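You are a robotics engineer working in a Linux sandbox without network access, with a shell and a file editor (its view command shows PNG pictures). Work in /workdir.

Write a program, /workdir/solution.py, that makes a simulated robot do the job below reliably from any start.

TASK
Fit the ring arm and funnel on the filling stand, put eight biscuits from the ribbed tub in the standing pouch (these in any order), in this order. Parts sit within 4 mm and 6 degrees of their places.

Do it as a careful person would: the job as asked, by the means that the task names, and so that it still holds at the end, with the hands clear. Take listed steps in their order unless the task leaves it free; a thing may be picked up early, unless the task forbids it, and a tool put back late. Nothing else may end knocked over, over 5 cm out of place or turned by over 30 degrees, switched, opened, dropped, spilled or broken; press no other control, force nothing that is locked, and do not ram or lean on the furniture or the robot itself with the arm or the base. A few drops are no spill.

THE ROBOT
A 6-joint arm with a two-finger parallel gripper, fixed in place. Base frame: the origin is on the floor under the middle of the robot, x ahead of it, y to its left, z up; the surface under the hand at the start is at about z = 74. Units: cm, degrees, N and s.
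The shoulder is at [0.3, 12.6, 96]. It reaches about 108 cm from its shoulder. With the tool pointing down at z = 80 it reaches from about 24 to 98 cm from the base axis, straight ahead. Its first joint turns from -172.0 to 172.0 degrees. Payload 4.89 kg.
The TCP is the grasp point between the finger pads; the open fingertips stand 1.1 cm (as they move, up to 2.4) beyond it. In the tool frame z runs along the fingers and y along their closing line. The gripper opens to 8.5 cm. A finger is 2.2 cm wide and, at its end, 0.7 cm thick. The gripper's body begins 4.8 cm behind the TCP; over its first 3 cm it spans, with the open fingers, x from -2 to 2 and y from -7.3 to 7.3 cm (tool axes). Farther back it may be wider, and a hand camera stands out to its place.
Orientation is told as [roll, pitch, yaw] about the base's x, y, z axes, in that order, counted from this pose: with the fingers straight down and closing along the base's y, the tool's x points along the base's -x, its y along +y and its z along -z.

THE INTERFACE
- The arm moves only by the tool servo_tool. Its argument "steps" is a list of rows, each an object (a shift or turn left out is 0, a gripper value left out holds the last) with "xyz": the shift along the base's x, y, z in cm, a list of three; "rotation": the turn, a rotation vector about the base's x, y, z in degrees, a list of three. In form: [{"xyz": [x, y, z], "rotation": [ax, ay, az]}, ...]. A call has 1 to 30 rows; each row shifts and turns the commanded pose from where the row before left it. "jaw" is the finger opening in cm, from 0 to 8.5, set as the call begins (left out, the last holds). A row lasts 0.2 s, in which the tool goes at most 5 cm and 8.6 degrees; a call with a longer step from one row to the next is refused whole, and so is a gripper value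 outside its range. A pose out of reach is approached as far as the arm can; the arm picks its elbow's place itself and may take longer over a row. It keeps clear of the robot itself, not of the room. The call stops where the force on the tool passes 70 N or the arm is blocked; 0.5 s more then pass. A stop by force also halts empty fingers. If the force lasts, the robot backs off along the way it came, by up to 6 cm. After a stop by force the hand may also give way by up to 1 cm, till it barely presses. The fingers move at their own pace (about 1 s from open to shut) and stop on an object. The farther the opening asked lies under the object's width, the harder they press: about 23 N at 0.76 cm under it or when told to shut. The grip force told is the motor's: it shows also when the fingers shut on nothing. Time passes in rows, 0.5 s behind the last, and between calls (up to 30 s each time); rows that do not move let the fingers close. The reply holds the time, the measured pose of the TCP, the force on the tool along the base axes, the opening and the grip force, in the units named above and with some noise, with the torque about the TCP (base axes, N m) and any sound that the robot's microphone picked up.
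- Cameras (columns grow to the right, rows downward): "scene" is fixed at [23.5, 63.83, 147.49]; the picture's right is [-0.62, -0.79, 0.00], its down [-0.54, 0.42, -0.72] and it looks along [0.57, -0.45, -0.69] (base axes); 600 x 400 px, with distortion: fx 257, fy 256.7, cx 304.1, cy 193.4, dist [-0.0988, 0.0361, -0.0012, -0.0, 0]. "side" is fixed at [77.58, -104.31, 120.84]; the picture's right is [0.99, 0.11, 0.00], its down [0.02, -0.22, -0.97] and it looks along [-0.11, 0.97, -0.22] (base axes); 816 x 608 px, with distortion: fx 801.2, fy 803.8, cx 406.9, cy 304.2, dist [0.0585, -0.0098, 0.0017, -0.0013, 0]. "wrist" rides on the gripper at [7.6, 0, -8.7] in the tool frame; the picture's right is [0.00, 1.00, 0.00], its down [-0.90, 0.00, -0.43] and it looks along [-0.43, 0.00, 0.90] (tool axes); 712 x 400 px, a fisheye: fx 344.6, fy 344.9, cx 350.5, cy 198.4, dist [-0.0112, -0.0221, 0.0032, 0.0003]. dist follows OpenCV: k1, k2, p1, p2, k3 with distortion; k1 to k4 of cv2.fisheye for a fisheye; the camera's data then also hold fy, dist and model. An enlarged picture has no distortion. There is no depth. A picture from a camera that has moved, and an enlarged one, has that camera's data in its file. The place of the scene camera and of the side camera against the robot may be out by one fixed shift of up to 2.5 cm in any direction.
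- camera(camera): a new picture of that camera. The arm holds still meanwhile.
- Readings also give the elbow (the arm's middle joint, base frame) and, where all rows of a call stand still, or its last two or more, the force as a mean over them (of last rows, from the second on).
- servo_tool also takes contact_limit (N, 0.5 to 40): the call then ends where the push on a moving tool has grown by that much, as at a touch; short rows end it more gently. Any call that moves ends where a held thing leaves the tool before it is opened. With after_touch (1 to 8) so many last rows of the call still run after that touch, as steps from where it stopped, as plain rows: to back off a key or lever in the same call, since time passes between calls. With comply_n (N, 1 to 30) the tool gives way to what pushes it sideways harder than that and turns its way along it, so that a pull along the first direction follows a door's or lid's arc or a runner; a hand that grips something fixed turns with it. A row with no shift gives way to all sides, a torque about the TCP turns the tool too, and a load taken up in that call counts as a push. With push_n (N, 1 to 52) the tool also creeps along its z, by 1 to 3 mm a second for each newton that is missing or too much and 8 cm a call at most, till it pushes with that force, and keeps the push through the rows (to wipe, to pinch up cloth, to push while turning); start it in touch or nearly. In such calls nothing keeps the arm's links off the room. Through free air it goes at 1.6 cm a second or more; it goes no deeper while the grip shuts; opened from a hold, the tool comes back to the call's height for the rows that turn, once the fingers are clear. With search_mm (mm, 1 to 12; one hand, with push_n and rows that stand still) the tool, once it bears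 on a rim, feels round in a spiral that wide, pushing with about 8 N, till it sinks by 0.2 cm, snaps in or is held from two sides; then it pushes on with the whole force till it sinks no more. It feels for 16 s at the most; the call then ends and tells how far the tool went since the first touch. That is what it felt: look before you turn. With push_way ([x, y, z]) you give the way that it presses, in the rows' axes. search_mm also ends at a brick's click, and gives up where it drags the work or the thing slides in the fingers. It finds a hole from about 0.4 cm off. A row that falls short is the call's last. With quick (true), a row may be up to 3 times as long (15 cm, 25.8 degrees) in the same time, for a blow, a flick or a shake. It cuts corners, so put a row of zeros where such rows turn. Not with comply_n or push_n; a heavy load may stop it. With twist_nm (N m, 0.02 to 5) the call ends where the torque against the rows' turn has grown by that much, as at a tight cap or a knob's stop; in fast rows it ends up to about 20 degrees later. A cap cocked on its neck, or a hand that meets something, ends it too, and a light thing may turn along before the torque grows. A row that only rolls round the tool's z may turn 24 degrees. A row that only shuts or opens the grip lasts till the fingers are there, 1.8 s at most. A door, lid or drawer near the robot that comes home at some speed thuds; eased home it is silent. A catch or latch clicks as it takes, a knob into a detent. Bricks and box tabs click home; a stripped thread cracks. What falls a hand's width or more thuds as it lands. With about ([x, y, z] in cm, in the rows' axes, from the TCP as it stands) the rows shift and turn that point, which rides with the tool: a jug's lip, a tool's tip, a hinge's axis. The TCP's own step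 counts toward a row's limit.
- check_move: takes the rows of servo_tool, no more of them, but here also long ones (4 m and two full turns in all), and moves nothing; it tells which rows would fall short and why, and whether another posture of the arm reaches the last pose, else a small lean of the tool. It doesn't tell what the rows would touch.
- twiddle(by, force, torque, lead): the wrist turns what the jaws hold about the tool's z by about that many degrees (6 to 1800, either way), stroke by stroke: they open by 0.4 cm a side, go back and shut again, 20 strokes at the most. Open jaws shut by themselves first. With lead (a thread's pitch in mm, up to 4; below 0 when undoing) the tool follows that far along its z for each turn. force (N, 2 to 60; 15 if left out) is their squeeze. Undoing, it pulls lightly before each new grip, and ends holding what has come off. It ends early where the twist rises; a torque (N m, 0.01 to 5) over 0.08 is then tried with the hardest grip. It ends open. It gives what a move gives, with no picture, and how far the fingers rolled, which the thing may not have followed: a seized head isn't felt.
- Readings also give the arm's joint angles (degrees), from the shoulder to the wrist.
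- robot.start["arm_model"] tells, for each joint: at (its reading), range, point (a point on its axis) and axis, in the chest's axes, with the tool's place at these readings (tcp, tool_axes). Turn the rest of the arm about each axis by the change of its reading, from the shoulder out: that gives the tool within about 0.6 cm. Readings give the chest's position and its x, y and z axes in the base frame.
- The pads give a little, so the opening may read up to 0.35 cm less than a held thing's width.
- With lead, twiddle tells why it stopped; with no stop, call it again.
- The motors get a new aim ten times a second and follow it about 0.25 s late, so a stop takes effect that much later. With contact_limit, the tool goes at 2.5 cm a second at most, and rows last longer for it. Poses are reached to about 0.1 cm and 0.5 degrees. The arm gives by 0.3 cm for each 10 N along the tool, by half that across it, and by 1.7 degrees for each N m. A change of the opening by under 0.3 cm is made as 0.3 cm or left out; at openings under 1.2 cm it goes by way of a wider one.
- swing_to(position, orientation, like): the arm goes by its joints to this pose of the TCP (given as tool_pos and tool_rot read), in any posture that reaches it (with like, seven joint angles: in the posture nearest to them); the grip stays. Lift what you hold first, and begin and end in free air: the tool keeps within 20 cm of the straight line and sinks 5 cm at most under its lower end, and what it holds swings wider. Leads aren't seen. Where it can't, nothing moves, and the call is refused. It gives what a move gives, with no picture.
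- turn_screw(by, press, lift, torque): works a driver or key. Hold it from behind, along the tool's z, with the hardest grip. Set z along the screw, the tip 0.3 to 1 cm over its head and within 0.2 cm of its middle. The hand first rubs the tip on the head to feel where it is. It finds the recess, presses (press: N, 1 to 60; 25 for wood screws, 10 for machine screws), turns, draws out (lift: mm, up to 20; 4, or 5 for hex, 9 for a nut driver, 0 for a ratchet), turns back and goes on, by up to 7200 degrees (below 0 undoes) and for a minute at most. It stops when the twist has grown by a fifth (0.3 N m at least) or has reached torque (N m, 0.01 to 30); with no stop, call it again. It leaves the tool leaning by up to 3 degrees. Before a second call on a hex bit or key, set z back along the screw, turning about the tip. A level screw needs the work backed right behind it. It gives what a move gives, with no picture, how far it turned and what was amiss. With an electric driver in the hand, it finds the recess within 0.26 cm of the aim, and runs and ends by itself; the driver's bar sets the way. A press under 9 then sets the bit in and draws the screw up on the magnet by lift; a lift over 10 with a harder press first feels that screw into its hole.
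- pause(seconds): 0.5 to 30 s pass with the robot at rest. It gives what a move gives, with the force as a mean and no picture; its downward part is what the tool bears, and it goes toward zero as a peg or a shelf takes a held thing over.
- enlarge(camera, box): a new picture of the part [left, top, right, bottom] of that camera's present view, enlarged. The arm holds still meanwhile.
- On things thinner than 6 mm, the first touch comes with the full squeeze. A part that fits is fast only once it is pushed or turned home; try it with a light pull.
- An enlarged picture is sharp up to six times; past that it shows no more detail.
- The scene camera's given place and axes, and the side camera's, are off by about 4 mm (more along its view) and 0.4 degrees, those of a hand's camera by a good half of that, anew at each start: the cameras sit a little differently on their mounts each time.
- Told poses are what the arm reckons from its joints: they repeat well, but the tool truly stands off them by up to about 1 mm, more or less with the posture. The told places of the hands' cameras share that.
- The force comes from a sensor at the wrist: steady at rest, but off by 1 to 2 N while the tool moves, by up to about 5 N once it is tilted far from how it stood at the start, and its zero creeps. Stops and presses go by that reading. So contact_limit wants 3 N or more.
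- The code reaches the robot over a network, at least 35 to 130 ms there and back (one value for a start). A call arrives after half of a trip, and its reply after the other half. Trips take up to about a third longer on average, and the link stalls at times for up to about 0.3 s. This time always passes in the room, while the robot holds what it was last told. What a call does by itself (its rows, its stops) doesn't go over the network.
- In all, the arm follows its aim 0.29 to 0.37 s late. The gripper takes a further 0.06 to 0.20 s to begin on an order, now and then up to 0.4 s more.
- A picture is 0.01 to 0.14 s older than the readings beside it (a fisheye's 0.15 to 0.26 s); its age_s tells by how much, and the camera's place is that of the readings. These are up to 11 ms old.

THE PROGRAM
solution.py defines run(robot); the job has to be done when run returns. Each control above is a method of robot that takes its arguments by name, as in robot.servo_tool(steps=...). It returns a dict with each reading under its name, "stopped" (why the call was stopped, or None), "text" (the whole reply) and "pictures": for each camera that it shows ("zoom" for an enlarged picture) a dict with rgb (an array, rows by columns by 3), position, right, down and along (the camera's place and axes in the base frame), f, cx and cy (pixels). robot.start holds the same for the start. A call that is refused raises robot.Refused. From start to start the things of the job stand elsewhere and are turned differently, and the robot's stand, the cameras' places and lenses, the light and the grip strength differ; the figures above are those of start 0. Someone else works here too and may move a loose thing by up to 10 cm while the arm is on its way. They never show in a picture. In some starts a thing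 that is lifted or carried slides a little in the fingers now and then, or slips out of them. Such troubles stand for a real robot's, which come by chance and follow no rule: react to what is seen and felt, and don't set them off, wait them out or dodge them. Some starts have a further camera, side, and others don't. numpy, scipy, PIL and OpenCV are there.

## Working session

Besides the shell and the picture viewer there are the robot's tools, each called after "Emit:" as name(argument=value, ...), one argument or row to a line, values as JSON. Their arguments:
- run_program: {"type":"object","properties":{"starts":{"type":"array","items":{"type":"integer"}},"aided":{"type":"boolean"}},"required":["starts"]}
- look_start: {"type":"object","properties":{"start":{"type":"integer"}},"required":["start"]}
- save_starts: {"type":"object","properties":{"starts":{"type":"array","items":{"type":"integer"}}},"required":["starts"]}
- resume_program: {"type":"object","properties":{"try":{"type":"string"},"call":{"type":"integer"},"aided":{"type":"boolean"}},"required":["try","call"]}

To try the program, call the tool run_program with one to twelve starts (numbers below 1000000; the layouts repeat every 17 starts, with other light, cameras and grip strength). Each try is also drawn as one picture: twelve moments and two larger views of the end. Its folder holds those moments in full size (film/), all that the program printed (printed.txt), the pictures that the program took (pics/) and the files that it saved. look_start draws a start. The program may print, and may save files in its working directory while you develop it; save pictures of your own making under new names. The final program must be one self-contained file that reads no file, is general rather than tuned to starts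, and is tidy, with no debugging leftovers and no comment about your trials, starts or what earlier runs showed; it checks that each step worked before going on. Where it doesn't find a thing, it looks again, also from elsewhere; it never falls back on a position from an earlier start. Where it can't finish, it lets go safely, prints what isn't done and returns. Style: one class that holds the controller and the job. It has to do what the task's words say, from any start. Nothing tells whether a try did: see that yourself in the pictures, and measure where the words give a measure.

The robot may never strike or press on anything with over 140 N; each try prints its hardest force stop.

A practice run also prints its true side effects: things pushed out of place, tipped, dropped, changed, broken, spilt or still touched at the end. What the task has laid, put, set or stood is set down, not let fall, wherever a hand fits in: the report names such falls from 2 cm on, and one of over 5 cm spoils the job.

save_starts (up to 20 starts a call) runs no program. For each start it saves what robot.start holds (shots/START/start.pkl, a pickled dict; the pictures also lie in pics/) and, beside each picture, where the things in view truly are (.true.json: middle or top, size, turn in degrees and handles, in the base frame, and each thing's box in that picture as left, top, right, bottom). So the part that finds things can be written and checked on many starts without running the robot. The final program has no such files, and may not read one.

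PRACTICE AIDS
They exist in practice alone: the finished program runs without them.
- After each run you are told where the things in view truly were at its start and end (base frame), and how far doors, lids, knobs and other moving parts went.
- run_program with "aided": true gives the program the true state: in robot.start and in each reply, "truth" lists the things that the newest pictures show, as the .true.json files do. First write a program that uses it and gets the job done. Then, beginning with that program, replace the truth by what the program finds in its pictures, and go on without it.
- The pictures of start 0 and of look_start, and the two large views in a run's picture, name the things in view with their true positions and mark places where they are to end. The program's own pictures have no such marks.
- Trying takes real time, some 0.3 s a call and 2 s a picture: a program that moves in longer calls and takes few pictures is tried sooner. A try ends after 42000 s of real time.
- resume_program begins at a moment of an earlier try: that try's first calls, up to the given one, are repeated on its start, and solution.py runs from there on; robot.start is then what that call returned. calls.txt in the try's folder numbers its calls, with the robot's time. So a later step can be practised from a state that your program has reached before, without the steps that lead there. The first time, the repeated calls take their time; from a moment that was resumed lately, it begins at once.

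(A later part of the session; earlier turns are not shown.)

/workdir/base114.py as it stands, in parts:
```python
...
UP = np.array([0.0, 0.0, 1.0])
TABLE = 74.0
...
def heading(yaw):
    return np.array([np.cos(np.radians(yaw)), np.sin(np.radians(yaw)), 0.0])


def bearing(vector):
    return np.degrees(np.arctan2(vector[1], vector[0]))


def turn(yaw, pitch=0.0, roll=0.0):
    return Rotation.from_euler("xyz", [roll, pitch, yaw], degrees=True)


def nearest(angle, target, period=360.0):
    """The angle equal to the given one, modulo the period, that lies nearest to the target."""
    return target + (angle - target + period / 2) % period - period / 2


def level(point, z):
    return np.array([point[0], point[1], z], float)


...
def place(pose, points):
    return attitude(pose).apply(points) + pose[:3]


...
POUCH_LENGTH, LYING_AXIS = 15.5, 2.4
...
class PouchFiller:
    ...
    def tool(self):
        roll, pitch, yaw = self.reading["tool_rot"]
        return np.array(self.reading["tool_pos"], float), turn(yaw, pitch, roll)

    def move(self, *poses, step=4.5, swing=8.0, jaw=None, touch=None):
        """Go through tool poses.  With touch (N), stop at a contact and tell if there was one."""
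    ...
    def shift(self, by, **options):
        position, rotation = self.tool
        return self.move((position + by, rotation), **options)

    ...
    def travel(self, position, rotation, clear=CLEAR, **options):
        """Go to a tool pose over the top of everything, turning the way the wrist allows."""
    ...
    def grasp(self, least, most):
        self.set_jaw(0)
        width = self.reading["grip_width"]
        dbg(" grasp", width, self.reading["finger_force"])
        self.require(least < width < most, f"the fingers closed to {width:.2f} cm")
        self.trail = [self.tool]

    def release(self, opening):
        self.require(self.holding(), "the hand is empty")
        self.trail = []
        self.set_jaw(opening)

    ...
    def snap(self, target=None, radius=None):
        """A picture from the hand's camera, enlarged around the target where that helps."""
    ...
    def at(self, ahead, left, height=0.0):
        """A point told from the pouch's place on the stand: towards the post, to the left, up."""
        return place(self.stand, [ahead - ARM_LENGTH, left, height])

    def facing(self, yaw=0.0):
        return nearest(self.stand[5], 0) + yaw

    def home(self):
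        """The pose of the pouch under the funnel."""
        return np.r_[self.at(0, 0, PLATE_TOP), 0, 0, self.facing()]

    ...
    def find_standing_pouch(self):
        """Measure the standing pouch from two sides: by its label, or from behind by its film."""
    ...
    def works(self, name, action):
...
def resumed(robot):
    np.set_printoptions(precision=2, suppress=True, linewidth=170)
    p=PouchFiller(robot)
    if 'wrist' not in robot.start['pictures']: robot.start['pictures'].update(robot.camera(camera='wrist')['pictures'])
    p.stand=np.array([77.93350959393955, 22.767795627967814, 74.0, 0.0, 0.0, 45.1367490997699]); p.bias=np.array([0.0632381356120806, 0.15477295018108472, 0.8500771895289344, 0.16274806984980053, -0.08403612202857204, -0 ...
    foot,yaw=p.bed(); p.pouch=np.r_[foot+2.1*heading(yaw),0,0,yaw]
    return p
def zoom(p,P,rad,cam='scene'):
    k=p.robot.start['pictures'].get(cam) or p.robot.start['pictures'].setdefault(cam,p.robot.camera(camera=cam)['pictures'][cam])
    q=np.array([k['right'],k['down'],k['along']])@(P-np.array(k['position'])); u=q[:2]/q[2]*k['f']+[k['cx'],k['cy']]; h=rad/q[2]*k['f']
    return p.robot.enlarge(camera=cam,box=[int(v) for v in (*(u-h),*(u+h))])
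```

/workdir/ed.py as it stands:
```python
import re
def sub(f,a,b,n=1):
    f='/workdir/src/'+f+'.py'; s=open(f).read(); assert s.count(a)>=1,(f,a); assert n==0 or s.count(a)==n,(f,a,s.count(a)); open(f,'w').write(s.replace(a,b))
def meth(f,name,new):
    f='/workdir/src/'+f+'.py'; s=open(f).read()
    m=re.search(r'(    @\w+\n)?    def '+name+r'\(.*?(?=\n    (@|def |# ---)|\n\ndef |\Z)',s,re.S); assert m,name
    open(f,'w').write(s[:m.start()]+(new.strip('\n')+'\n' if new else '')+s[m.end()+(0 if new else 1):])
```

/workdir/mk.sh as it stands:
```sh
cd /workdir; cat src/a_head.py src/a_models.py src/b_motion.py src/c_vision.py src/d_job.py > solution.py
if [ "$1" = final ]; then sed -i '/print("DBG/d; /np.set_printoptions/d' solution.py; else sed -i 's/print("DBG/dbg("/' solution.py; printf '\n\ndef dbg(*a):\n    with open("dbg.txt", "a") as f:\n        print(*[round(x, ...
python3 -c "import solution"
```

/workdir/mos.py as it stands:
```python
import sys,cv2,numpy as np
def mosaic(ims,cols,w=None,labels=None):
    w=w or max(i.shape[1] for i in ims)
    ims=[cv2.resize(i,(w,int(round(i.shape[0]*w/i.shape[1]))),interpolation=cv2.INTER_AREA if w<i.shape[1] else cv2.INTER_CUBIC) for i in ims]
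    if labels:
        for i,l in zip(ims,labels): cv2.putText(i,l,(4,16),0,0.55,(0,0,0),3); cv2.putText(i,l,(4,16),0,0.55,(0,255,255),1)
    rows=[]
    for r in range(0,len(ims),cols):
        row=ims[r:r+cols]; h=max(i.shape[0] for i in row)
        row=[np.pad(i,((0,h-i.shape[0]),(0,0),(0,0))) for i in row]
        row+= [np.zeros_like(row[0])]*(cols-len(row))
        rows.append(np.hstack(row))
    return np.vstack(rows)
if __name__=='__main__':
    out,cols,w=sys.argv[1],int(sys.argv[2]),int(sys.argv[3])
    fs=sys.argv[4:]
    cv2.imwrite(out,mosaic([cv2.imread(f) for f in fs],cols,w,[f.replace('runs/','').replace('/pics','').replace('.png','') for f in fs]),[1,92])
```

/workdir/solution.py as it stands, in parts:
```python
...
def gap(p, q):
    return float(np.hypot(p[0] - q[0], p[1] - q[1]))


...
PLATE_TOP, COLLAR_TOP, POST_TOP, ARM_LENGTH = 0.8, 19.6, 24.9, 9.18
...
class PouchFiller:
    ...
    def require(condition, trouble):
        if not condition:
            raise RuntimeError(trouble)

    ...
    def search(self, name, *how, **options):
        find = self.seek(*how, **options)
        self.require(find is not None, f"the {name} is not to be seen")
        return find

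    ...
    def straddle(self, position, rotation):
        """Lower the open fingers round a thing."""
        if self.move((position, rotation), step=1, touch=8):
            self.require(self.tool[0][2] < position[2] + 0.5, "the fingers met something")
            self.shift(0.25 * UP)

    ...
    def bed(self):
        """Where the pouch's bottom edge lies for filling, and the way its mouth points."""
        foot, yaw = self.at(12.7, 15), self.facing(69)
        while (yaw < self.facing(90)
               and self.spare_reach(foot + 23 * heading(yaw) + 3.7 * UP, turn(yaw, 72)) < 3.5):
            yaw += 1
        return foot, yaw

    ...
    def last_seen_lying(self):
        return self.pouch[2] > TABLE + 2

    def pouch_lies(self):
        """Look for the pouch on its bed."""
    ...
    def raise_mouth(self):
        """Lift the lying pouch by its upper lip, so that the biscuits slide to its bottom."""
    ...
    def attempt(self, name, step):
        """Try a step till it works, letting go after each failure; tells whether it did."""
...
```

```bash
cd /workdir; R=$(ls -d runs/* | tail -1); python3 mos.py m.jpg 3 560 $(ls $R/pics/*zoom.png | tail -5); cat $R/calls.txt | tail -32 | tr '\n' ';'
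```

```text
355 686.7 s pause;356 686.8 s camera;357 690.5 s servo_tool;358 691.6 s pause;359 691.6 s enlarge;360 691.7 s camera;361 696.9 s servo_tool;362 697.9 s pause;363 698.0 s enlarge;364 700.8 s servo_tool;365 701.8 s pause;366 701.9 s enlarge;367 707.1 s servo_tool;368 708.5 s servo_tool;369 710.0 s servo_tool;370 711.7 s servo_tool;371 718.4 s servo_tool;372 720.3 s servo_tool;373 720.4 s camera;374 720.5 s enlarge;375 722.4 s servo_tool;376 723.9 s pause;377 724.0 s enlarge;378 725.9 s servo_tool;379 727.5 s pause;380 727.5 s enlarge;381 729.5 s servo_tool;382 731.0 s pause;383 731.1 s enlarge;384 732.6 s servo_tool;385 734.1 s pause;386 734.2 s enlarge;
```

View /workdir/m.jpg

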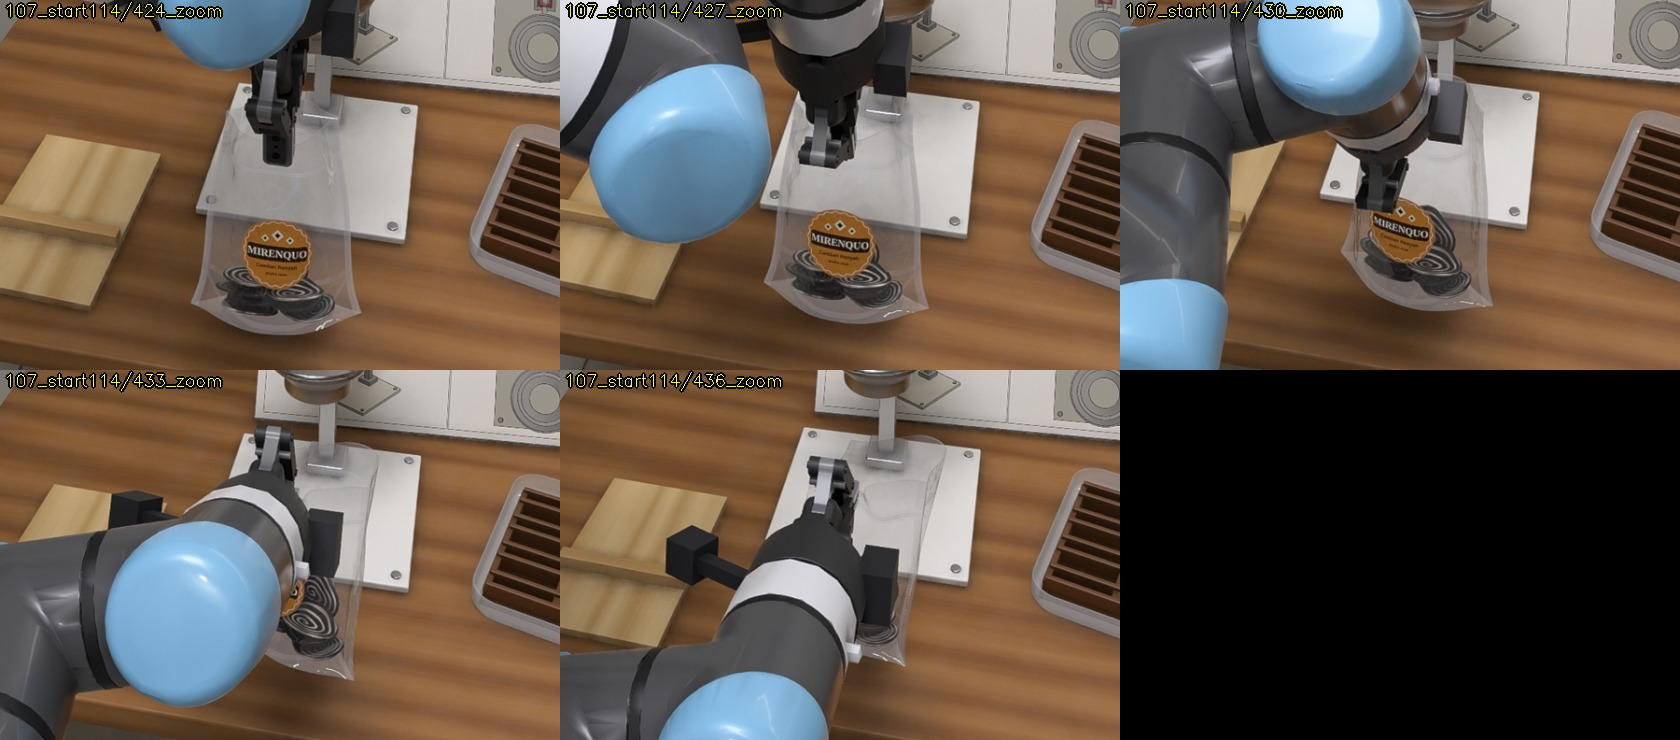

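```bash
cd /workdir; cat > h_side.py <<'EOF'
def run(robot):
    p=resumed(robot); p.opening=8.5
    def loc(P): return np.round(turn(-p.facing()).apply(np.array(P)-p.at(0,0)),1)
    def tr():
        T=zoom(p,level(p.tool[0],84)+3*heading(45),14)['truth']
        B=[t for t in T if t['name']=='biscuit']
        print('tool',loc(p.tool[0]),'pouch',*[loc(t['centre']) for t in T if 'pouch' in t['name']],'bisc',loc(np.mean([t['centre'] for t in B],axis=0)),p.reading['grip_width'],p.reading['contact_force'])
    def go():
        pose=p.find_standing_pouch()
        lip,rot=place(pose,[-3.8,1.2,POUCH_LENGTH+0.1]),turn(pose[5]-90,-65)
        p.travel(lip+4*UP,rot,jaw=3.5); p.move((lip,rot),step=1.5); tr()
        p.grasp(0.07,0.5)
        r=turn(p.facing(-90),-65)
        p.move((level(lip,TABLE+19.5),rot),(p.at(-1,17,19.5),r),(p.at(-1,9.7,18.6),r),step=1,swing=4); tr()
        p.move((p.at(-1,9.5,17.4),r),step=.5); tr()
        p.move((p.at(-2.8,9.2,16.9),r),(p.at(-4.6,8.5,16.4),r),step=.5); tr()
        p.move((p.at(-4.6,2,16.4),r),step=.5); tr(); p.snap()
        p.release(2); tr()
        p.shift(8*r.apply(UP),step=1.5)
        p.pouch=p.home(); p.find_standing_pouch(); print(loc(p.pouch[:3]),p.pouch[3:]-p.home()[3:])
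    p.works('x',go)
EOF
cp base114.py solution.py; cat h_side.py >> solution.py
```

```text
(no output)
```

Emit:
resume_program(
  try="090_start114",
  call=359,
  aided=true,
)

```text
start 114: the program ran to its end; ended at 741 s after 32 calls; force stops 0; side effects: none; picture: runs/108_start114/film.png
truly, at the start (base frame, cm): ring arm middle [48.3, 25.9, 76.5], turned 94.0 degrees; wide funnel middle [66.9, 46.8, 78.3], turned 155.0 degrees; biscuit middle [84.8, 0.6, 76.4], turned -59.0 degrees; standing pouch middle [71.4, 16.3, 82.0]; biscuit middle [81.3, -1.2, 76.3], turned -59.0 degrees; biscuit middle [84.1, -6.4, 76.3], turned -70.0 degrees; biscuit middle [94.6, -0.5, 76.3], turned -70.0 degrees; biscuit middle [91.8, 4.5, 76.4], turned -59.0 degrees; biscuit middle [91.5, -3.1, 76.3], turned -59.0 degrees; biscuit middle [88.0, -5.1, 76.3], turned -59.0 degrees; biscuit middle [87.8, 3.3, 76.3], turned -70.0 degrees; ring rest middle [50.5, 24.8, 75.0], turned -47.0 degrees
truly, at the end (base frame, cm): ring arm middle [73.3, 18.1, 95.2], turned -45.0 degrees; wide funnel middle [71.5, 16.3, 95.2], turned 148.0 degrees; biscuit middle [69.4, 19.7, 76.9], turned -18.0 degrees; standing pouch middle [68.4, 17.5, 82.0]; biscuit middle [70.9, 16.6, 75.2], turned 93.0 degrees; biscuit middle [66.8, 18.3, 75.9], turned -13.0 degrees; biscuit middle [66.4, 18.6, 75.2], turned -13.0 degrees; biscuit middle [70.1, 17.2, 75.8], turned -28.0 degrees; biscuit middle [69.5, 17.2, 76.5], turned -10.0 degrees; biscuit middle [65.5, 18.1, 76.5], turned -45.0 degrees; biscuit middle [65.9, 18.6, 77.3], turned -47.0 degrees; ring rest middle [50.5, 24.8, 75.0], turned -47.0 degrees; ribbed tub middle [88.3, -1.0, 75.1], turned -61.0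 degrees
truly, parts that move: light switch rocker turns from -7 (shut) to 7 (open) degrees: 7 at the start, 7 to 7 on the way, 7 at the end
tool [11.2 12.2 15.5] pouch [12.9 16.2  7.2] bisc [12.5 16.4  1.4] 3.47 [0.4, -3.7, 3.2]
tool [-0.9  9.7 18.7] pouch [1.1 9.4 9.6] bisc [0.3 9.6 3.4] 0.16 [-4.3, -6.0, 2.6]
tool [-1.   9.5 17.4] pouch [0.7 9.1 8.5] bisc [-0.   9.4  2.3] 0.16 [-3.8, -6.4, 3.4]
tool [-4.6  8.5 16.4] pouch [-0.8  8.8  8. ] bisc [-0.4  9.2  2.1] 0.16 [-3.9, -6.0, 3.1]
tool [-4.6  2.1 16.4] pouch [-1.2  3.1  8.1] bisc [-1.   3.7  2.2] 0.16 [-4.5, -5.9, 2.5]
tool [-4.6  2.1 16.4] pouch [-1.3  3.   8. ] bisc [-1.1  3.7  2.2] 2.03 [-5.2, -6.5, 2.1]
[-0.5  3.4  1. ] [ 1.07 -6.64 25.89]
```

```bash
cd /workdir; R=$(ls -d runs/* | tail -1); python3 mos.py m.jpg 4 460 $(ls $R/pics/*zoom.png | tail -n +3) $(ls $R/pics/*wrist.png | tail -1)
```

```text
(no output)
```

View /workdir/m.jpg

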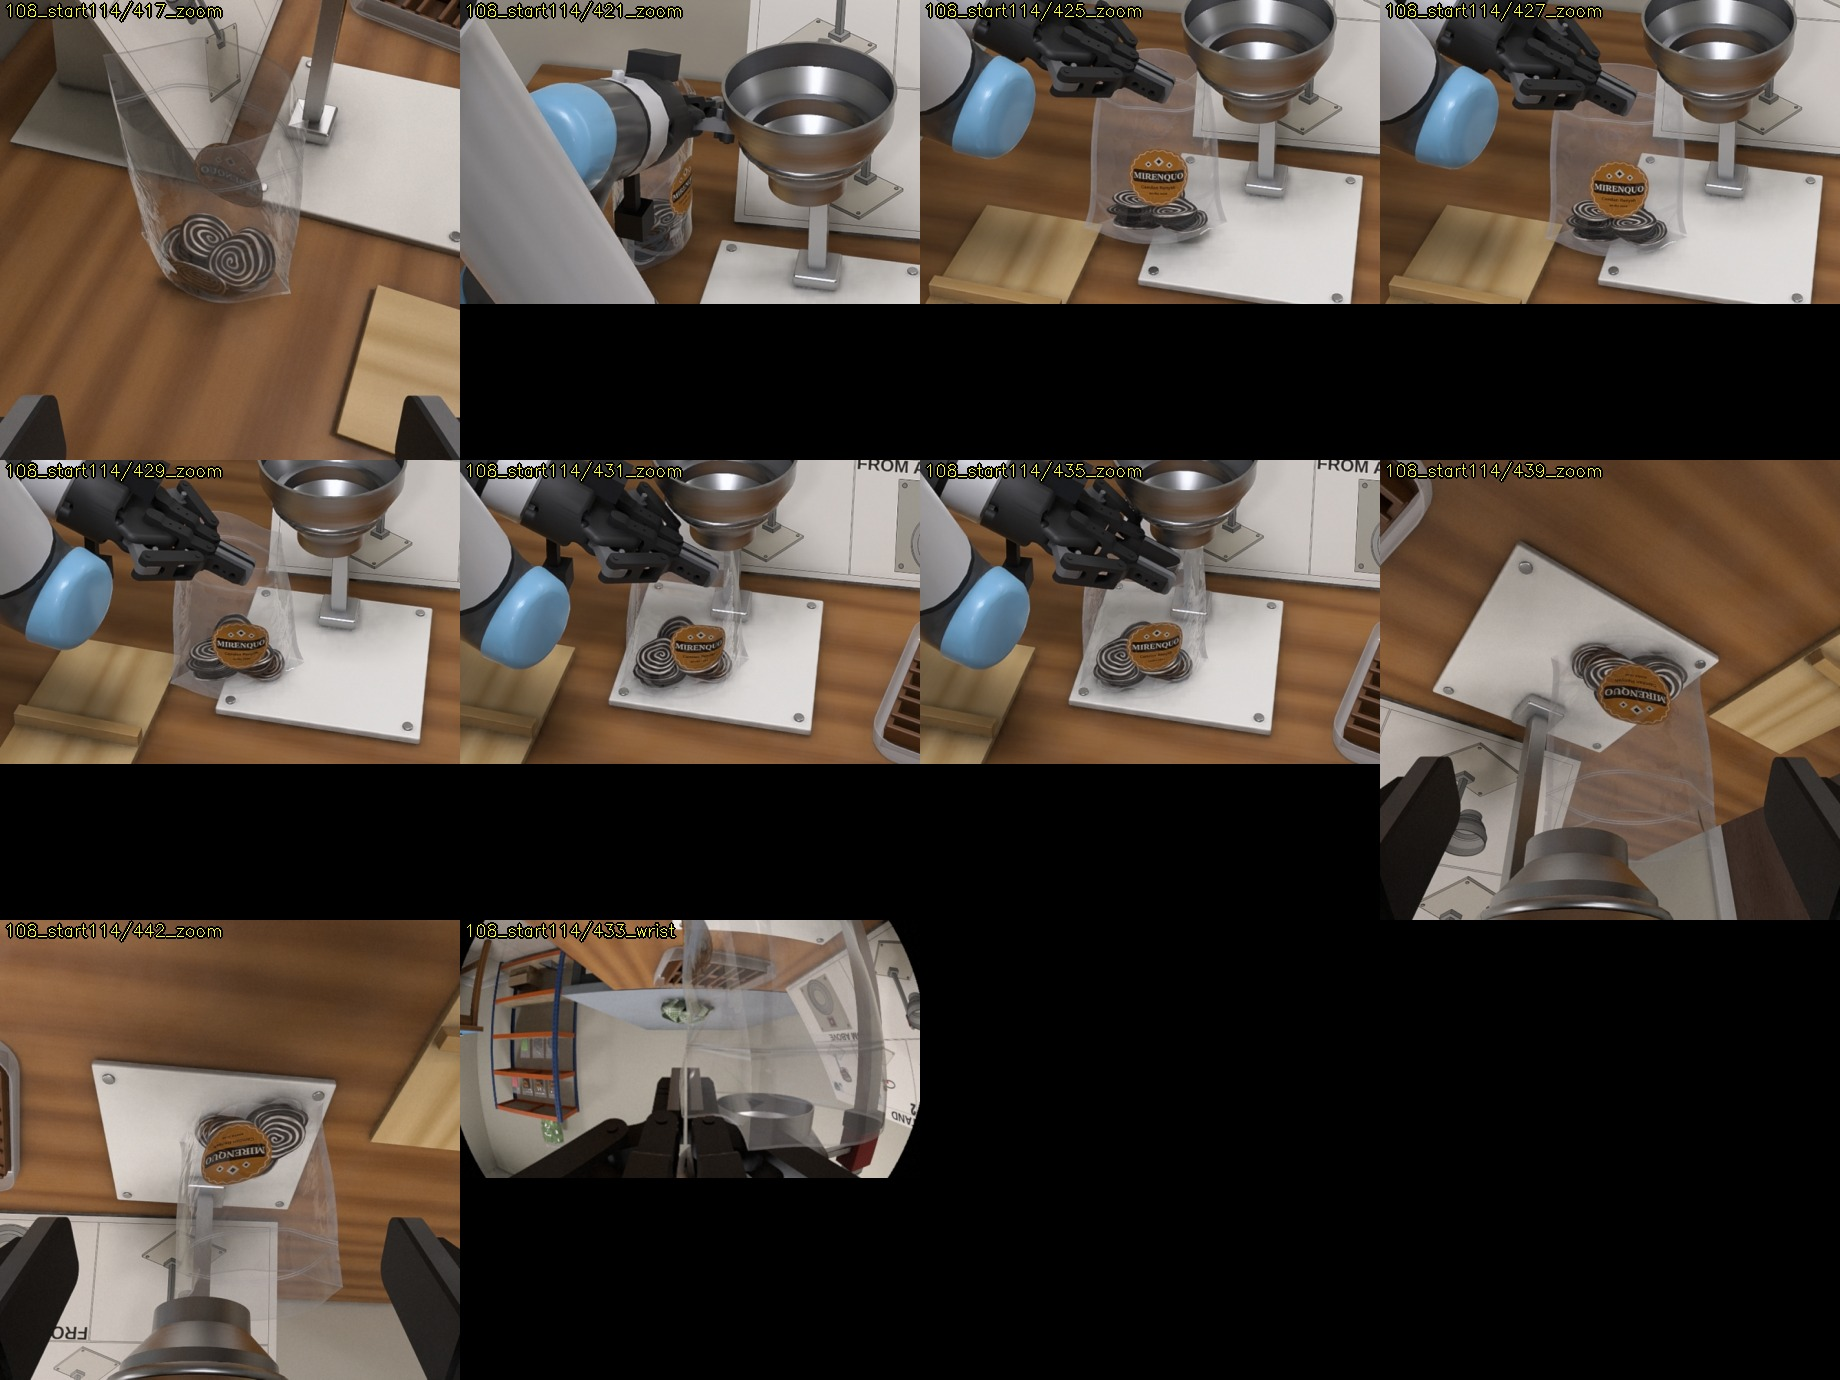

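```bash
cd /workdir; sed -n '360,375p' runs/108_start114/calls.txt | tr '\n' ';'; cat > h_roll.py <<'EOF'
def run(robot):
    p=resumed(robot); p.opening=0
    def loc(P): return np.round(turn(-p.facing()).apply(np.array(P)-p.at(0,0)),1)
    def tr():
        T=zoom(p,level(p.tool[0],87)+3*heading(45),14)['truth']
        B=[t for t in T if t['name']=='biscuit']; C=np.array([loc(t['centre']) for t in B]); v=np.linalg.svd(C[:,:2]-C[:,:2].mean(0))[2][0]
        print('tool',loc(p.tool[0]),'pouch',*[loc(t['centre']) for t in T if 'pouch' in t['name']],'bisc',C.mean(0),'axis',round(nearest(bearing(v),90,180)-90),p.reading['grip_width'])
    def go():
        r=turn(p.facing(-90),-65)
        p.move((level(p.tool[0],TABLE+19.5),p.tool[1]),(p.at(-1,17,19.5),r),(p.at(-7,13,19.5),r),step=1,swing=4); tr()
        for roll in (15,30,45,60):
            rr=turn(p.facing(),-roll)*turn(-90,-65)
            pad=p.at(-7,13,18.7)
            p.move((pad+turn(p.facing(),-roll).apply(0.8*UP),rr),swing=4); p.reading=robot.pause(seconds=1); tr()
    p.works('x',go)
EOF
cp base114.py solution.py; cat h_roll.py >> solution.py
```

```text
360 691.7 s camera;361 696.9 s servo_tool;362 697.9 s pause;363 698.0 s enlarge;364 700.8 s servo_tool;365 701.8 s pause;366 701.9 s enlarge;367 707.7 s servo_tool;368 709.0 s servo_tool;369 709.0 s camera;370 709.1 s enlarge;371 710.6 s servo_tool;372 717.4 s servo_tool;373 718.7 s servo_tool;374 718.7 s enlarge;375 720.1 s servo_tool;
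```

```bash
cd /workdir; tail -4 solution.py | cut -c1-140
```

```text
            rr=turn(p.facing(),-roll)*turn(-90,-65)
            pad=p.at(-7,13,18.7)
            p.move((pad+turn(p.facing(),-roll).apply(0.8*UP),rr),swing=4); p.reading=robot.pause(seconds=1); tr()
    p.works('x',go)
```

Emit:
resume_program(
  try="108_start114",
  call=371,
  aided=true,
)

```text
start 114: the program ran to its end; ended at 731 s after 17 calls; force stops 0; side effects: fill pouch was pushed out of place; fill pouch is still touched; picture: runs/109_start114/film.png
truly, at the start (base frame, cm): ring arm middle [48.3, 25.9, 76.5], turned 94.0 degrees; wide funnel middle [66.9, 46.8, 78.3], turned 155.0 degrees; biscuit middle [84.8, 0.6, 76.4], turned -59.0 degrees; standing pouch middle [71.4, 16.3, 82.0]; biscuit middle [81.3, -1.2, 76.3], turned -59.0 degrees; biscuit middle [84.1, -6.4, 76.3], turned -70.0 degrees; biscuit middle [94.6, -0.5, 76.3], turned -70.0 degrees; biscuit middle [91.8, 4.5, 76.4], turned -59.0 degrees; biscuit middle [91.5, -3.1, 76.3], turned -59.0 degrees; biscuit middle [88.0, -5.1, 76.3], turned -59.0 degrees; biscuit middle [87.8, 3.3, 76.3], turned -70.0 degrees; ring rest middle [50.5, 24.8, 75.0], turned -47.0 degrees
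truly, at the end (base frame, cm): ring arm middle [73.3, 18.1, 95.2], turned -45.0 degrees; wide funnel middle [71.6, 16.2, 95.2], turned 153.0 degrees; biscuit middle [62.3, 25.1, 80.6], turned -25.0 degrees; standing pouch middle [60.5, 23.1, 85.9]; biscuit middle [63.6, 21.1, 79.4], turned 86.0 degrees; biscuit middle [59.7, 23.1, 79.3], turned -25.0 degrees; biscuit middle [59.3, 23.2, 78.5], turned -25.0 degrees; biscuit middle [62.7, 21.7, 79.8], turned -34.0 degrees; biscuit middle [62.1, 21.8, 80.4], turned -21.0 degrees; biscuit middle [58.5, 23.3, 79.9], turned -55.0 degrees; biscuit middle [59.2, 24.0, 80.5], turned -52.0 degrees; ring rest middle [50.5, 24.8, 75.0], turned -47.0 degrees; ribbed tub middle [88.3, -1.0, 75.1], turned -61.0 degrees; leaflet middle [98.2, 26.7, 87.3], turned -42.0 degrees
truly, parts that move: light switch rocker turns from -7 (shut) to 7 (open) degrees: 7 at the start, 7 to 7 on the way, 7 at the end
tool [-6.9 12.9 19.5] pouch [-4.8 12.7 10.4] bisc [-5.75 12.97  4.32] axis 14 0.16
tool [-7.2 13.1 19.5] pouch [-4.8 12.8 10.8] bisc [-5.39 13.1   4.67] axis 15 0.16
tool [-7.3 13.  19.4] pouch [-4.  12.7 11.1] bisc [-4.44 12.83  4.92] axis 16 0.16
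tool [-7.7 13.  19.3] pouch [-3.7 12.8 11.5] bisc [-3.66 12.48  5.31] axis 20 0.16
tool [-7.7 12.9 19. ] pouch [-2.9 12.6 11.9] bisc [-2.72 12.14  5.8 ] axis 20 0.16
```

```bash
cd /workdir; cat > h_front.py <<'EOF'
def run(robot):
    p=resumed(robot); p.opening=0
    def loc(P): return np.round(turn(-p.facing()).apply(np.array(P)-p.at(0,0)),1)
    def tr():
        T=zoom(p,level(p.tool[0],87)+3*heading(45),14)['truth']
        B=[t for t in T if t['name']=='biscuit']; C=np.array([loc(t['centre']) for t in B]); v=np.linalg.svd(C[:,:2]-C[:,:2].mean(0))[2][0]
        print('tool',loc(p.tool[0]),'pouch',*[loc(t['centre']) for t in T if 'pouch' in t['name']],'bisc',C.mean(0),'axis',round(nearest(bearing(v),90,180)-90),p.reading['contact_force'])
    def hold(a,b,h,roll):
        t=turn(p.facing(),-roll); return p.at(a,b,h)+t.apply(0.8*UP),t*turn(-90,-65)
    def go():
        p.move((level(p.tool[0],TABLE+19.5),p.tool[1]),hold(-1,17,18.7,0),hold(-12,13,18.7,40),hold(-14,2.6,16.4,40),step=1,swing=4); tr()
        p.move(hold(-8,2.6,16.4,40),step=.6); tr(); p.snap()
        p.move(hold(-4.4,2.6,16.4,40),step=.6); tr(); p.snap()
        p.move(hold(-4.4,2.6,15.6,40),hold(-5,2.6,15.5,0),step=.5,swing=5); tr()
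        p.release(2)
        p.shift(8*p.tool[1].apply(UP),step=1.5); tr()
        p.pouch=p.home(); p.find_standing_pouch(); print(loc(p.pouch[:3]),p.pouch[3:]-p.home()[3:])
    p.works('x',go)
EOF
cp base114.py solution.py; cat h_front.py >> solution.py
```

```text
(no output)
```

Emit:
resume_program(
  try="108_start114",
  call=371,
  aided=true,
)

```text
start 114: the program ran to its end; ended at 746 s after 24 calls; force stops 0; side effects: none; picture: runs/110_start114/film.png
truly, at the start (base frame, cm): ring arm middle [48.3, 25.9, 76.5], turned 94.0 degrees; wide funnel middle [66.9, 46.8, 78.3], turned 155.0 degrees; biscuit middle [84.8, 0.6, 76.4], turned -59.0 degrees; standing pouch middle [71.4, 16.3, 82.0]; biscuit middle [81.3, -1.2, 76.3], turned -59.0 degrees; biscuit middle [84.1, -6.4, 76.3], turned -70.0 degrees; biscuit middle [94.6, -0.5, 76.3], turned -70.0 degrees; biscuit middle [91.8, 4.5, 76.4], turned -59.0 degrees; biscuit middle [91.5, -3.1, 76.3], turned -59.0 degrees; biscuit middle [88.0, -5.1, 76.3], turned -59.0 degrees; biscuit middle [87.8, 3.3, 76.3], turned -70.0 degrees; ring rest middle [50.5, 24.8, 75.0], turned -47.0 degrees
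truly, at the end (base frame, cm): ring arm middle [73.3, 18.1, 95.2], turned -45.0 degrees; wide funnel middle [71.6, 16.2, 95.2], turned 153.0 degrees; biscuit middle [69.4, 17.8, 77.0], turned -42.0 degrees; standing pouch middle [68.1, 15.8, 82.1]; biscuit middle [70.1, 13.9, 75.2], turned 66.0 degrees; biscuit middle [67.1, 16.6, 75.9], turned -38.0 degrees; biscuit middle [66.8, 16.8, 75.2], turned -38.0 degrees; biscuit middle [69.6, 14.7, 75.8], turned -54.0 degrees; biscuit middle [69.3, 14.9, 76.6], turned -30.0 degrees; biscuit middle [65.9, 17.1, 76.6], turned -68.0 degrees; biscuit middle [66.5, 17.4, 77.3], turned -70.0 degrees; ring rest middle [50.5, 24.8, 75.0], turned -47.0 degrees; ribbed tub middle [88.3, -1.0, 75.1], turned -61.0 degrees
tool [-14.5   2.6  17.1] pouch [-10.8   2.4   9. ] bisc [-10.79   2.09   2.89] axis 19 [-3.7, -6.7, 3.4]
tool [-8.5  2.6 17.1] pouch [-5.   2.5  9. ] bisc [-5.05  2.23  2.85] axis 21 [-4.1, -7.0, 3.2]
tool [-4.9  2.6 17. ] pouch [-1.7  2.5  8.8] bisc [-2.14  2.02  2.69] axis 21 [-3.8, -6.9, 3.7]
tool [-4.9  2.6 16.3] pouch [-2.8  2.1  8.1] bisc [-2.45  2.3   2.2 ] axis 6 [-3.9, -6.3, 3.4]
tool [-5.   9.8 19.7] pouch [-2.7  2.1  8.1] bisc [-2.45  2.3   2.2 ] axis 6 [-3.9, -6.9, 3.1]
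[-2.3  2.3  1.2] [ 2.54 -3.34  6.51]
```

```bash
cd /workdir; R=$(ls -d runs/* | tail -1); python3 mos.py m.jpg 3 540 $(ls $R/pics/*zoom.png | sed -n '2,4p') $(ls $R/pics/*wrist.png | tail -2) $(ls $R/pics/*zoom.png | sed -n '5p')
```

```text
(no output)
```

View /workdir/m.jpg

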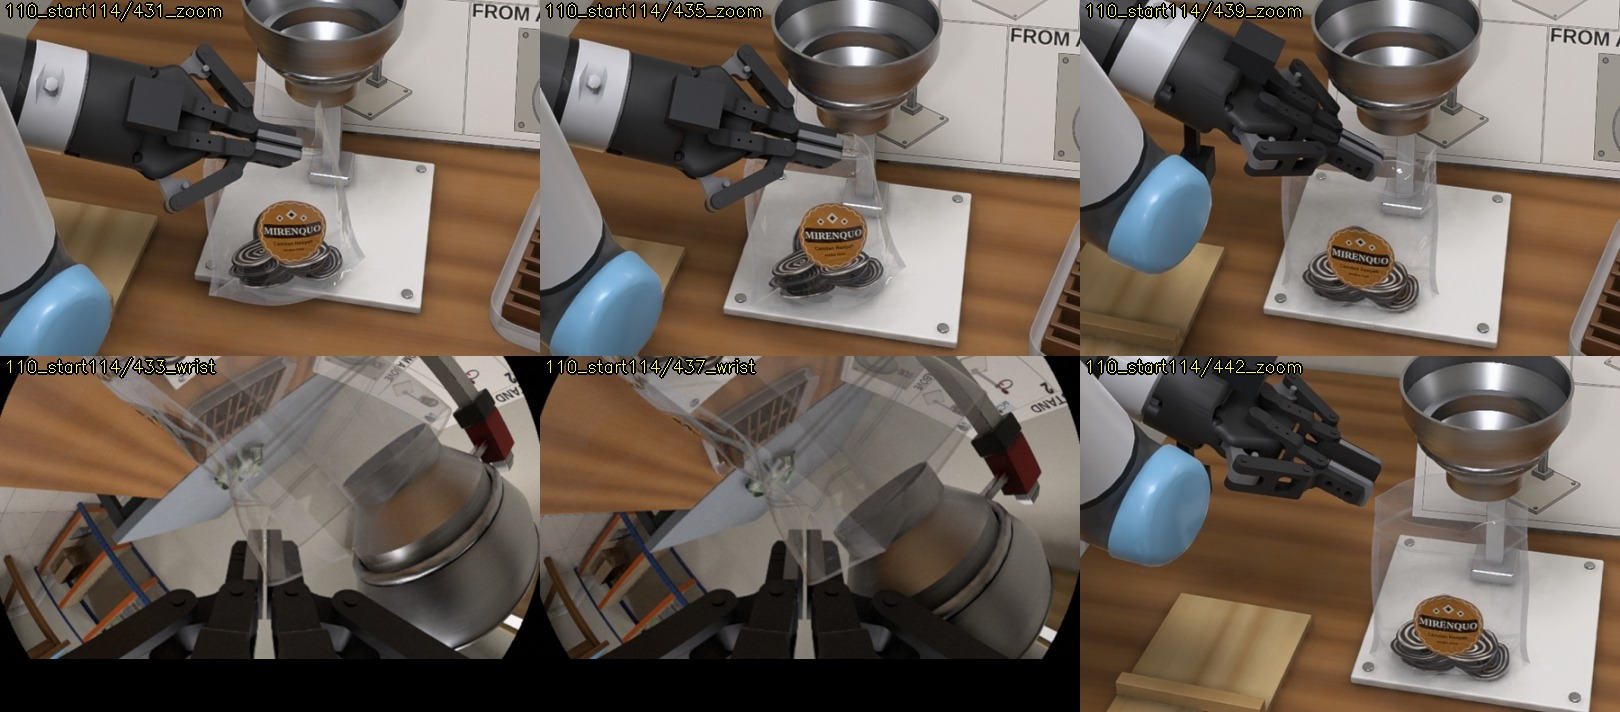

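```bash
cd /workdir; cp -r src src_v94; python3 - <<'EOF'
from ed import *
meth('d_job','stand_pouch_up','''
    def stand_pouch_up(self):
        """The full pouch hangs aslant from its lip, and rights itself as it is set down."""
        lies = self.pouch_lies() if self.failures else self.last_seen_lying()
        if lies:
            self.raise_mouth()
            foot, yaw = self.bed()
            spot, out, rotation = self.at(9, 18.5), heading(yaw), turn(yaw - 90)
            self.pouch = np.r_[spot + 2.1 * out, 0, 0, yaw]
            way = (3, 19.2), (3, 17), (2, 16.4), (-0.6, 16.2)
            self.move((foot + 2 * out + 19.5 * UP, rotation),
                      *[(spot + ahead * out + height * UP, rotation) for ahead, height in way],
                      step=0.7, swing=4)
            self.release(3)
            self.shift(4 * UP, step=2)
        self.find_standing_pouch()
''')
meth('d_job','pouch_at_home','''
    def pouch_at_home(self):
        return (gap(self.pouch, self.home()) < 3.8
                and abs(nearest(self.pouch[5] - self.facing(), 0)) < 25)
''')
meth('d_job','return_pouch','''
    def return_pouch(self):
        """Carry the pouch in under the funnel by its lip, with the hand leaning out sideways.

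        A roll of the hand bends the lip outward, which makes the full pouch hang upright.
        """
        def grip(lip, yaw, roll=0):
            rolled = turn(yaw, -roll)
            return lip + rolled.apply(0.8 * UP), rolled * turn(-90, -65)

        self.stand_pouch_up()
        if self.pouch_at_home():
            return
        on_plate = gap(self.pouch, self.home()) < 9
        height = TABLE + PLATE_TOP * on_plate + POUCH_LENGTH - 0.8
        lip = level(place(self.pouch, [-3.8, 1.2, POUCH_LENGTH]), height)
        position, rotation = grip(lip, self.pouch[5])
        self.travel(position + (rotation.apply(12 * UP) if on_plate else 4 * UP), rotation, jaw=3.5)
        self.straddle(position, rotation)
        self.grasp(0.07, 0.5)
        way = [] if on_plate else [(-1, 18, 18.7, 0), (-12, 13, 18.7, 40)]
        way += [(-14, 2.6, 16.1, 40), (-4.3, 2.6, 16.1, 40), (-4, 2.3, 15.8, 30),
                (-4.2, 1.7, 15.5, 0)]
        self.move((position + (0.5 if on_plate else 4) * UP, rotation),
                  *[grip(self.at(*point), self.facing(), roll) for *point, roll in way],
                  step=0.7, swing=4)
        print("DBG set", self.reading["grip_width"], self.reading["contact_force"])
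        self.release(2)
        self.shift(self.tool[1].apply(10 * UP), step=1.5)
        self.pouch = self.home()
        self.find_standing_pouch()
        print("DBG home", turn(-self.facing()).apply((self.pouch - self.home())[:3]), (self.pouch - self.home())[3:])
        self.require(self.pouch_at_home(), "the pouch is not under the funnel")
''')
EOF
cat > h_end.py <<'EOF'
def run(robot):
    p=resumed(robot); gr=p.grasp; rl=p.release
    def grasp(a,b):
        if p.tool[0][2]>86: zoom(p,p.tool[0],15); p.robot.camera(camera='wrist')
        gr(a,b)
    def release(o):
        if o==2: zoom(p,p.tool[0],15)
        rl(o)
    p.grasp=grasp; p.release=release
    print(p.attempt('x',p.return_pouch),turn(-p.facing()).apply((p.pouch-p.home())[:3]),(p.pouch-p.home())[3:])
EOF
sh mk.sh; python3 res.py 086_start101 "see that no biscuit"; cat h_end.py >> solution.py
```

```text
 step see that no biscuit has stayed behind 608.8 call 320
```

Emit:
resume_program(
  try="086_start101",
  call=320,
)

```text
start 101: the program ran to its end; ended at 798 s after 93 calls; force stops 0; side effects: none; picture: runs/111_start101/film.png
truly, at the start (base frame, cm): ring arm middle [41.3, 26.2, 76.4], turned -47.0 degrees; wide funnel middle [59.0, 44.2, 78.3], turned -21.0 degrees; biscuit middle [81.4, -3.8, 76.3], turned -53.0 degrees; standing pouch middle [64.3, 16.3, 82.0]; biscuit middle [80.9, 3.7, 76.4], turned -53.0 degrees; biscuit middle [74.5, -8.0, 76.3], turned -64.0 degrees; biscuit middle [77.1, 2.1, 76.3], turned -64.0 degrees; biscuit middle [74.4, -0.9, 76.4], turned -53.0 degrees; biscuit middle [71.1, -3.1, 76.3], turned -53.0 degrees; biscuit middle [84.2, -1.0, 76.3], turned -64.0 degrees; biscuit middle [78.2, -6.2, 76.3], turned -53.0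 degrees; ribbed tub middle [78.0, -2.1, 75.1], turned -54.0 degrees
truly, at the end (base frame, cm): ring arm middle [66.1, 18.1, 95.2], turned -45.0 degrees; wide funnel middle [64.4, 16.2, 95.2], turned -54.0 degrees; biscuit middle [63.4, 17.2, 77.0], turned -40.0 degrees; standing pouch middle [61.5, 15.2, 82.0]; biscuit middle [59.2, 16.7, 75.2], turned -117.0 degrees; biscuit middle [59.9, 16.6, 75.8], turned -41.0 degrees; biscuit middle [60.4, 16.9, 76.4], turned -45.0 degrees; biscuit middle [63.9, 15.8, 76.8], turned -138.0 degrees; biscuit middle [61.1, 13.8, 76.3], turned -1.0 degrees; biscuit middle [63.0, 12.9, 76.4], turned 5.0 degrees; biscuit middle [64.0, 13.8, 76.2], turned 1.0 degrees; ring rest middle [44.0, 29.6, 75.0], turned -72.0 degrees; ribbed tub middle [78.0, -2.1, 75.1], turned -54.0 degrees
truly, parts that move: light switch rocker turns from -7 (shut) to 7 (open) degrees: 7 at the start, 7 to 7 on the way, 7 at the end
Trouble (x): the pouch is not under the funnel
Trouble (x): the pouch is not under the funnel
True [-2.39  1.95  0.08] [ 0.59 -3.24 15.26]
```

```bash
cd /workdir; R=$(ls -d runs/* | tail -1); grep -v state $R/dbg.txt | cut -c1-120; python3 mos.py m.jpg 3 500 $R/pics/*zoom.png
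```

```text
 step x 608.8
 grasp 0.17 34.0
 score 0.76
 label [  1.    -0.31   0.     0.     0.   -16.47] 0.76 0.57
 score 0.62
 label [  1.51  -1.62  -2.1   -3.28  10.54 -15.82] 0.62 0.91
 grasp 0.17 33.5
 set 0.17 [-1.5, 1.3, 1.4]
 score 0.97
 label [-4.19 -2.4   0.    0.    0.   13.4 ] 0.97 0.88
 score 0.97
 label [-4.29 -1.61 -0.03  1.66 -3.14 16.66] 0.97 0.75
 home [-4.16  1.92 -0.03] [ 1.66 -3.14 16.66]
 trouble the pouch is not under the funnel 678.5 [49.4   2.31 95.31] 8.52 0.0 None
 step x 680.9
 score 0.87
 label [ 0.13 -0.79  0.   -1.66  3.14 -3.33] 0.87 0.8
 score 0.95
 label [ 0.08  0.2   0.09 -1.1  -1.98  2.34] 0.95 0.75
 grasp 0.12 33.4
 set 0.12 [-1.4, 1.6, 1.4]
 score 0.76
 label [-7.5  -6.32  0.    0.    0.   -5.49] 0.76 0.74
 score 0.97
 label [-7.71 -5.39 -0.68  2.15 -1.2  -2.43] 0.97 0.77
 home [-9.25  1.69 -0.68] [ 2.15 -1.2  -2.43]
 trouble the pouch is not under the funnel 732.7 [42.93  2.51 95.39] 8.52 0.0 None
 step x 735.3
 score 0.96
 label [ 0.14 -0.42  0.   -2.15  1.2  -0.59] 0.96 0.82
 score 0.96
 label [ 0.14  0.05 -0.11 -1.54  0.17  1.74] 0.96 0.79
 grasp 0.17 34.1
 set 0.17 [-1.7, 1.2, 1.4]
 score 0.98
 label [-3.14 -0.95  0.    0.    0.   13.66] 0.98 0.82
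 score 0.98
 label [-3.07 -0.33  0.08  0.59 -3.24 15.26] 0.98 0.81
 home [-2.39  1.95  0.08] [ 0.59 -3.24 15.26]
```

View /workdir/m.jpg

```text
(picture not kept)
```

```bash
cd /workdir; cp -r src src_lip; cp src_v94/*.py src/; python3 - <<'EOF'
import re
from ed import *
s=open('final_090.py').read()
m=re.search(r'    def return_pouch\(.*?(?=\n    (@|def |# ---))',s,re.S)
meth('d_job','return_pouch',m.group(0))
EOF
sh mk.sh final; diff final_090.py solution.py; grep -c "DBG\|dbg\|truth\|open(" solution.py; grep -n "open(" solution.py; awk 'length>100' solution.py | wc -l; python3 -m pyflakes solution.py 2>&1 | head; cp solution.py final_112.py
```

```text
671c671
<             if gap(position, self.home()) < 12.5:
---
>             if gap(position, self.home()) < 12.5 or self.spare_reach(position, rotation) < 2:
3
894:    def in_the_open(self, points, ruled_out):
918:                                    allowed=lambda points: self.in_the_open(points, []))
928:                              allowed=lambda points: self.in_the_open(points, ruled_out))
0
python3.13: No module named pyflakes
```

```bash
cd /workdir; cmp solution.py final_112.py && echo same; tail -3 solution.py
```

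```text
same

def run(robot):
    PouchFiller(robot).run()
```

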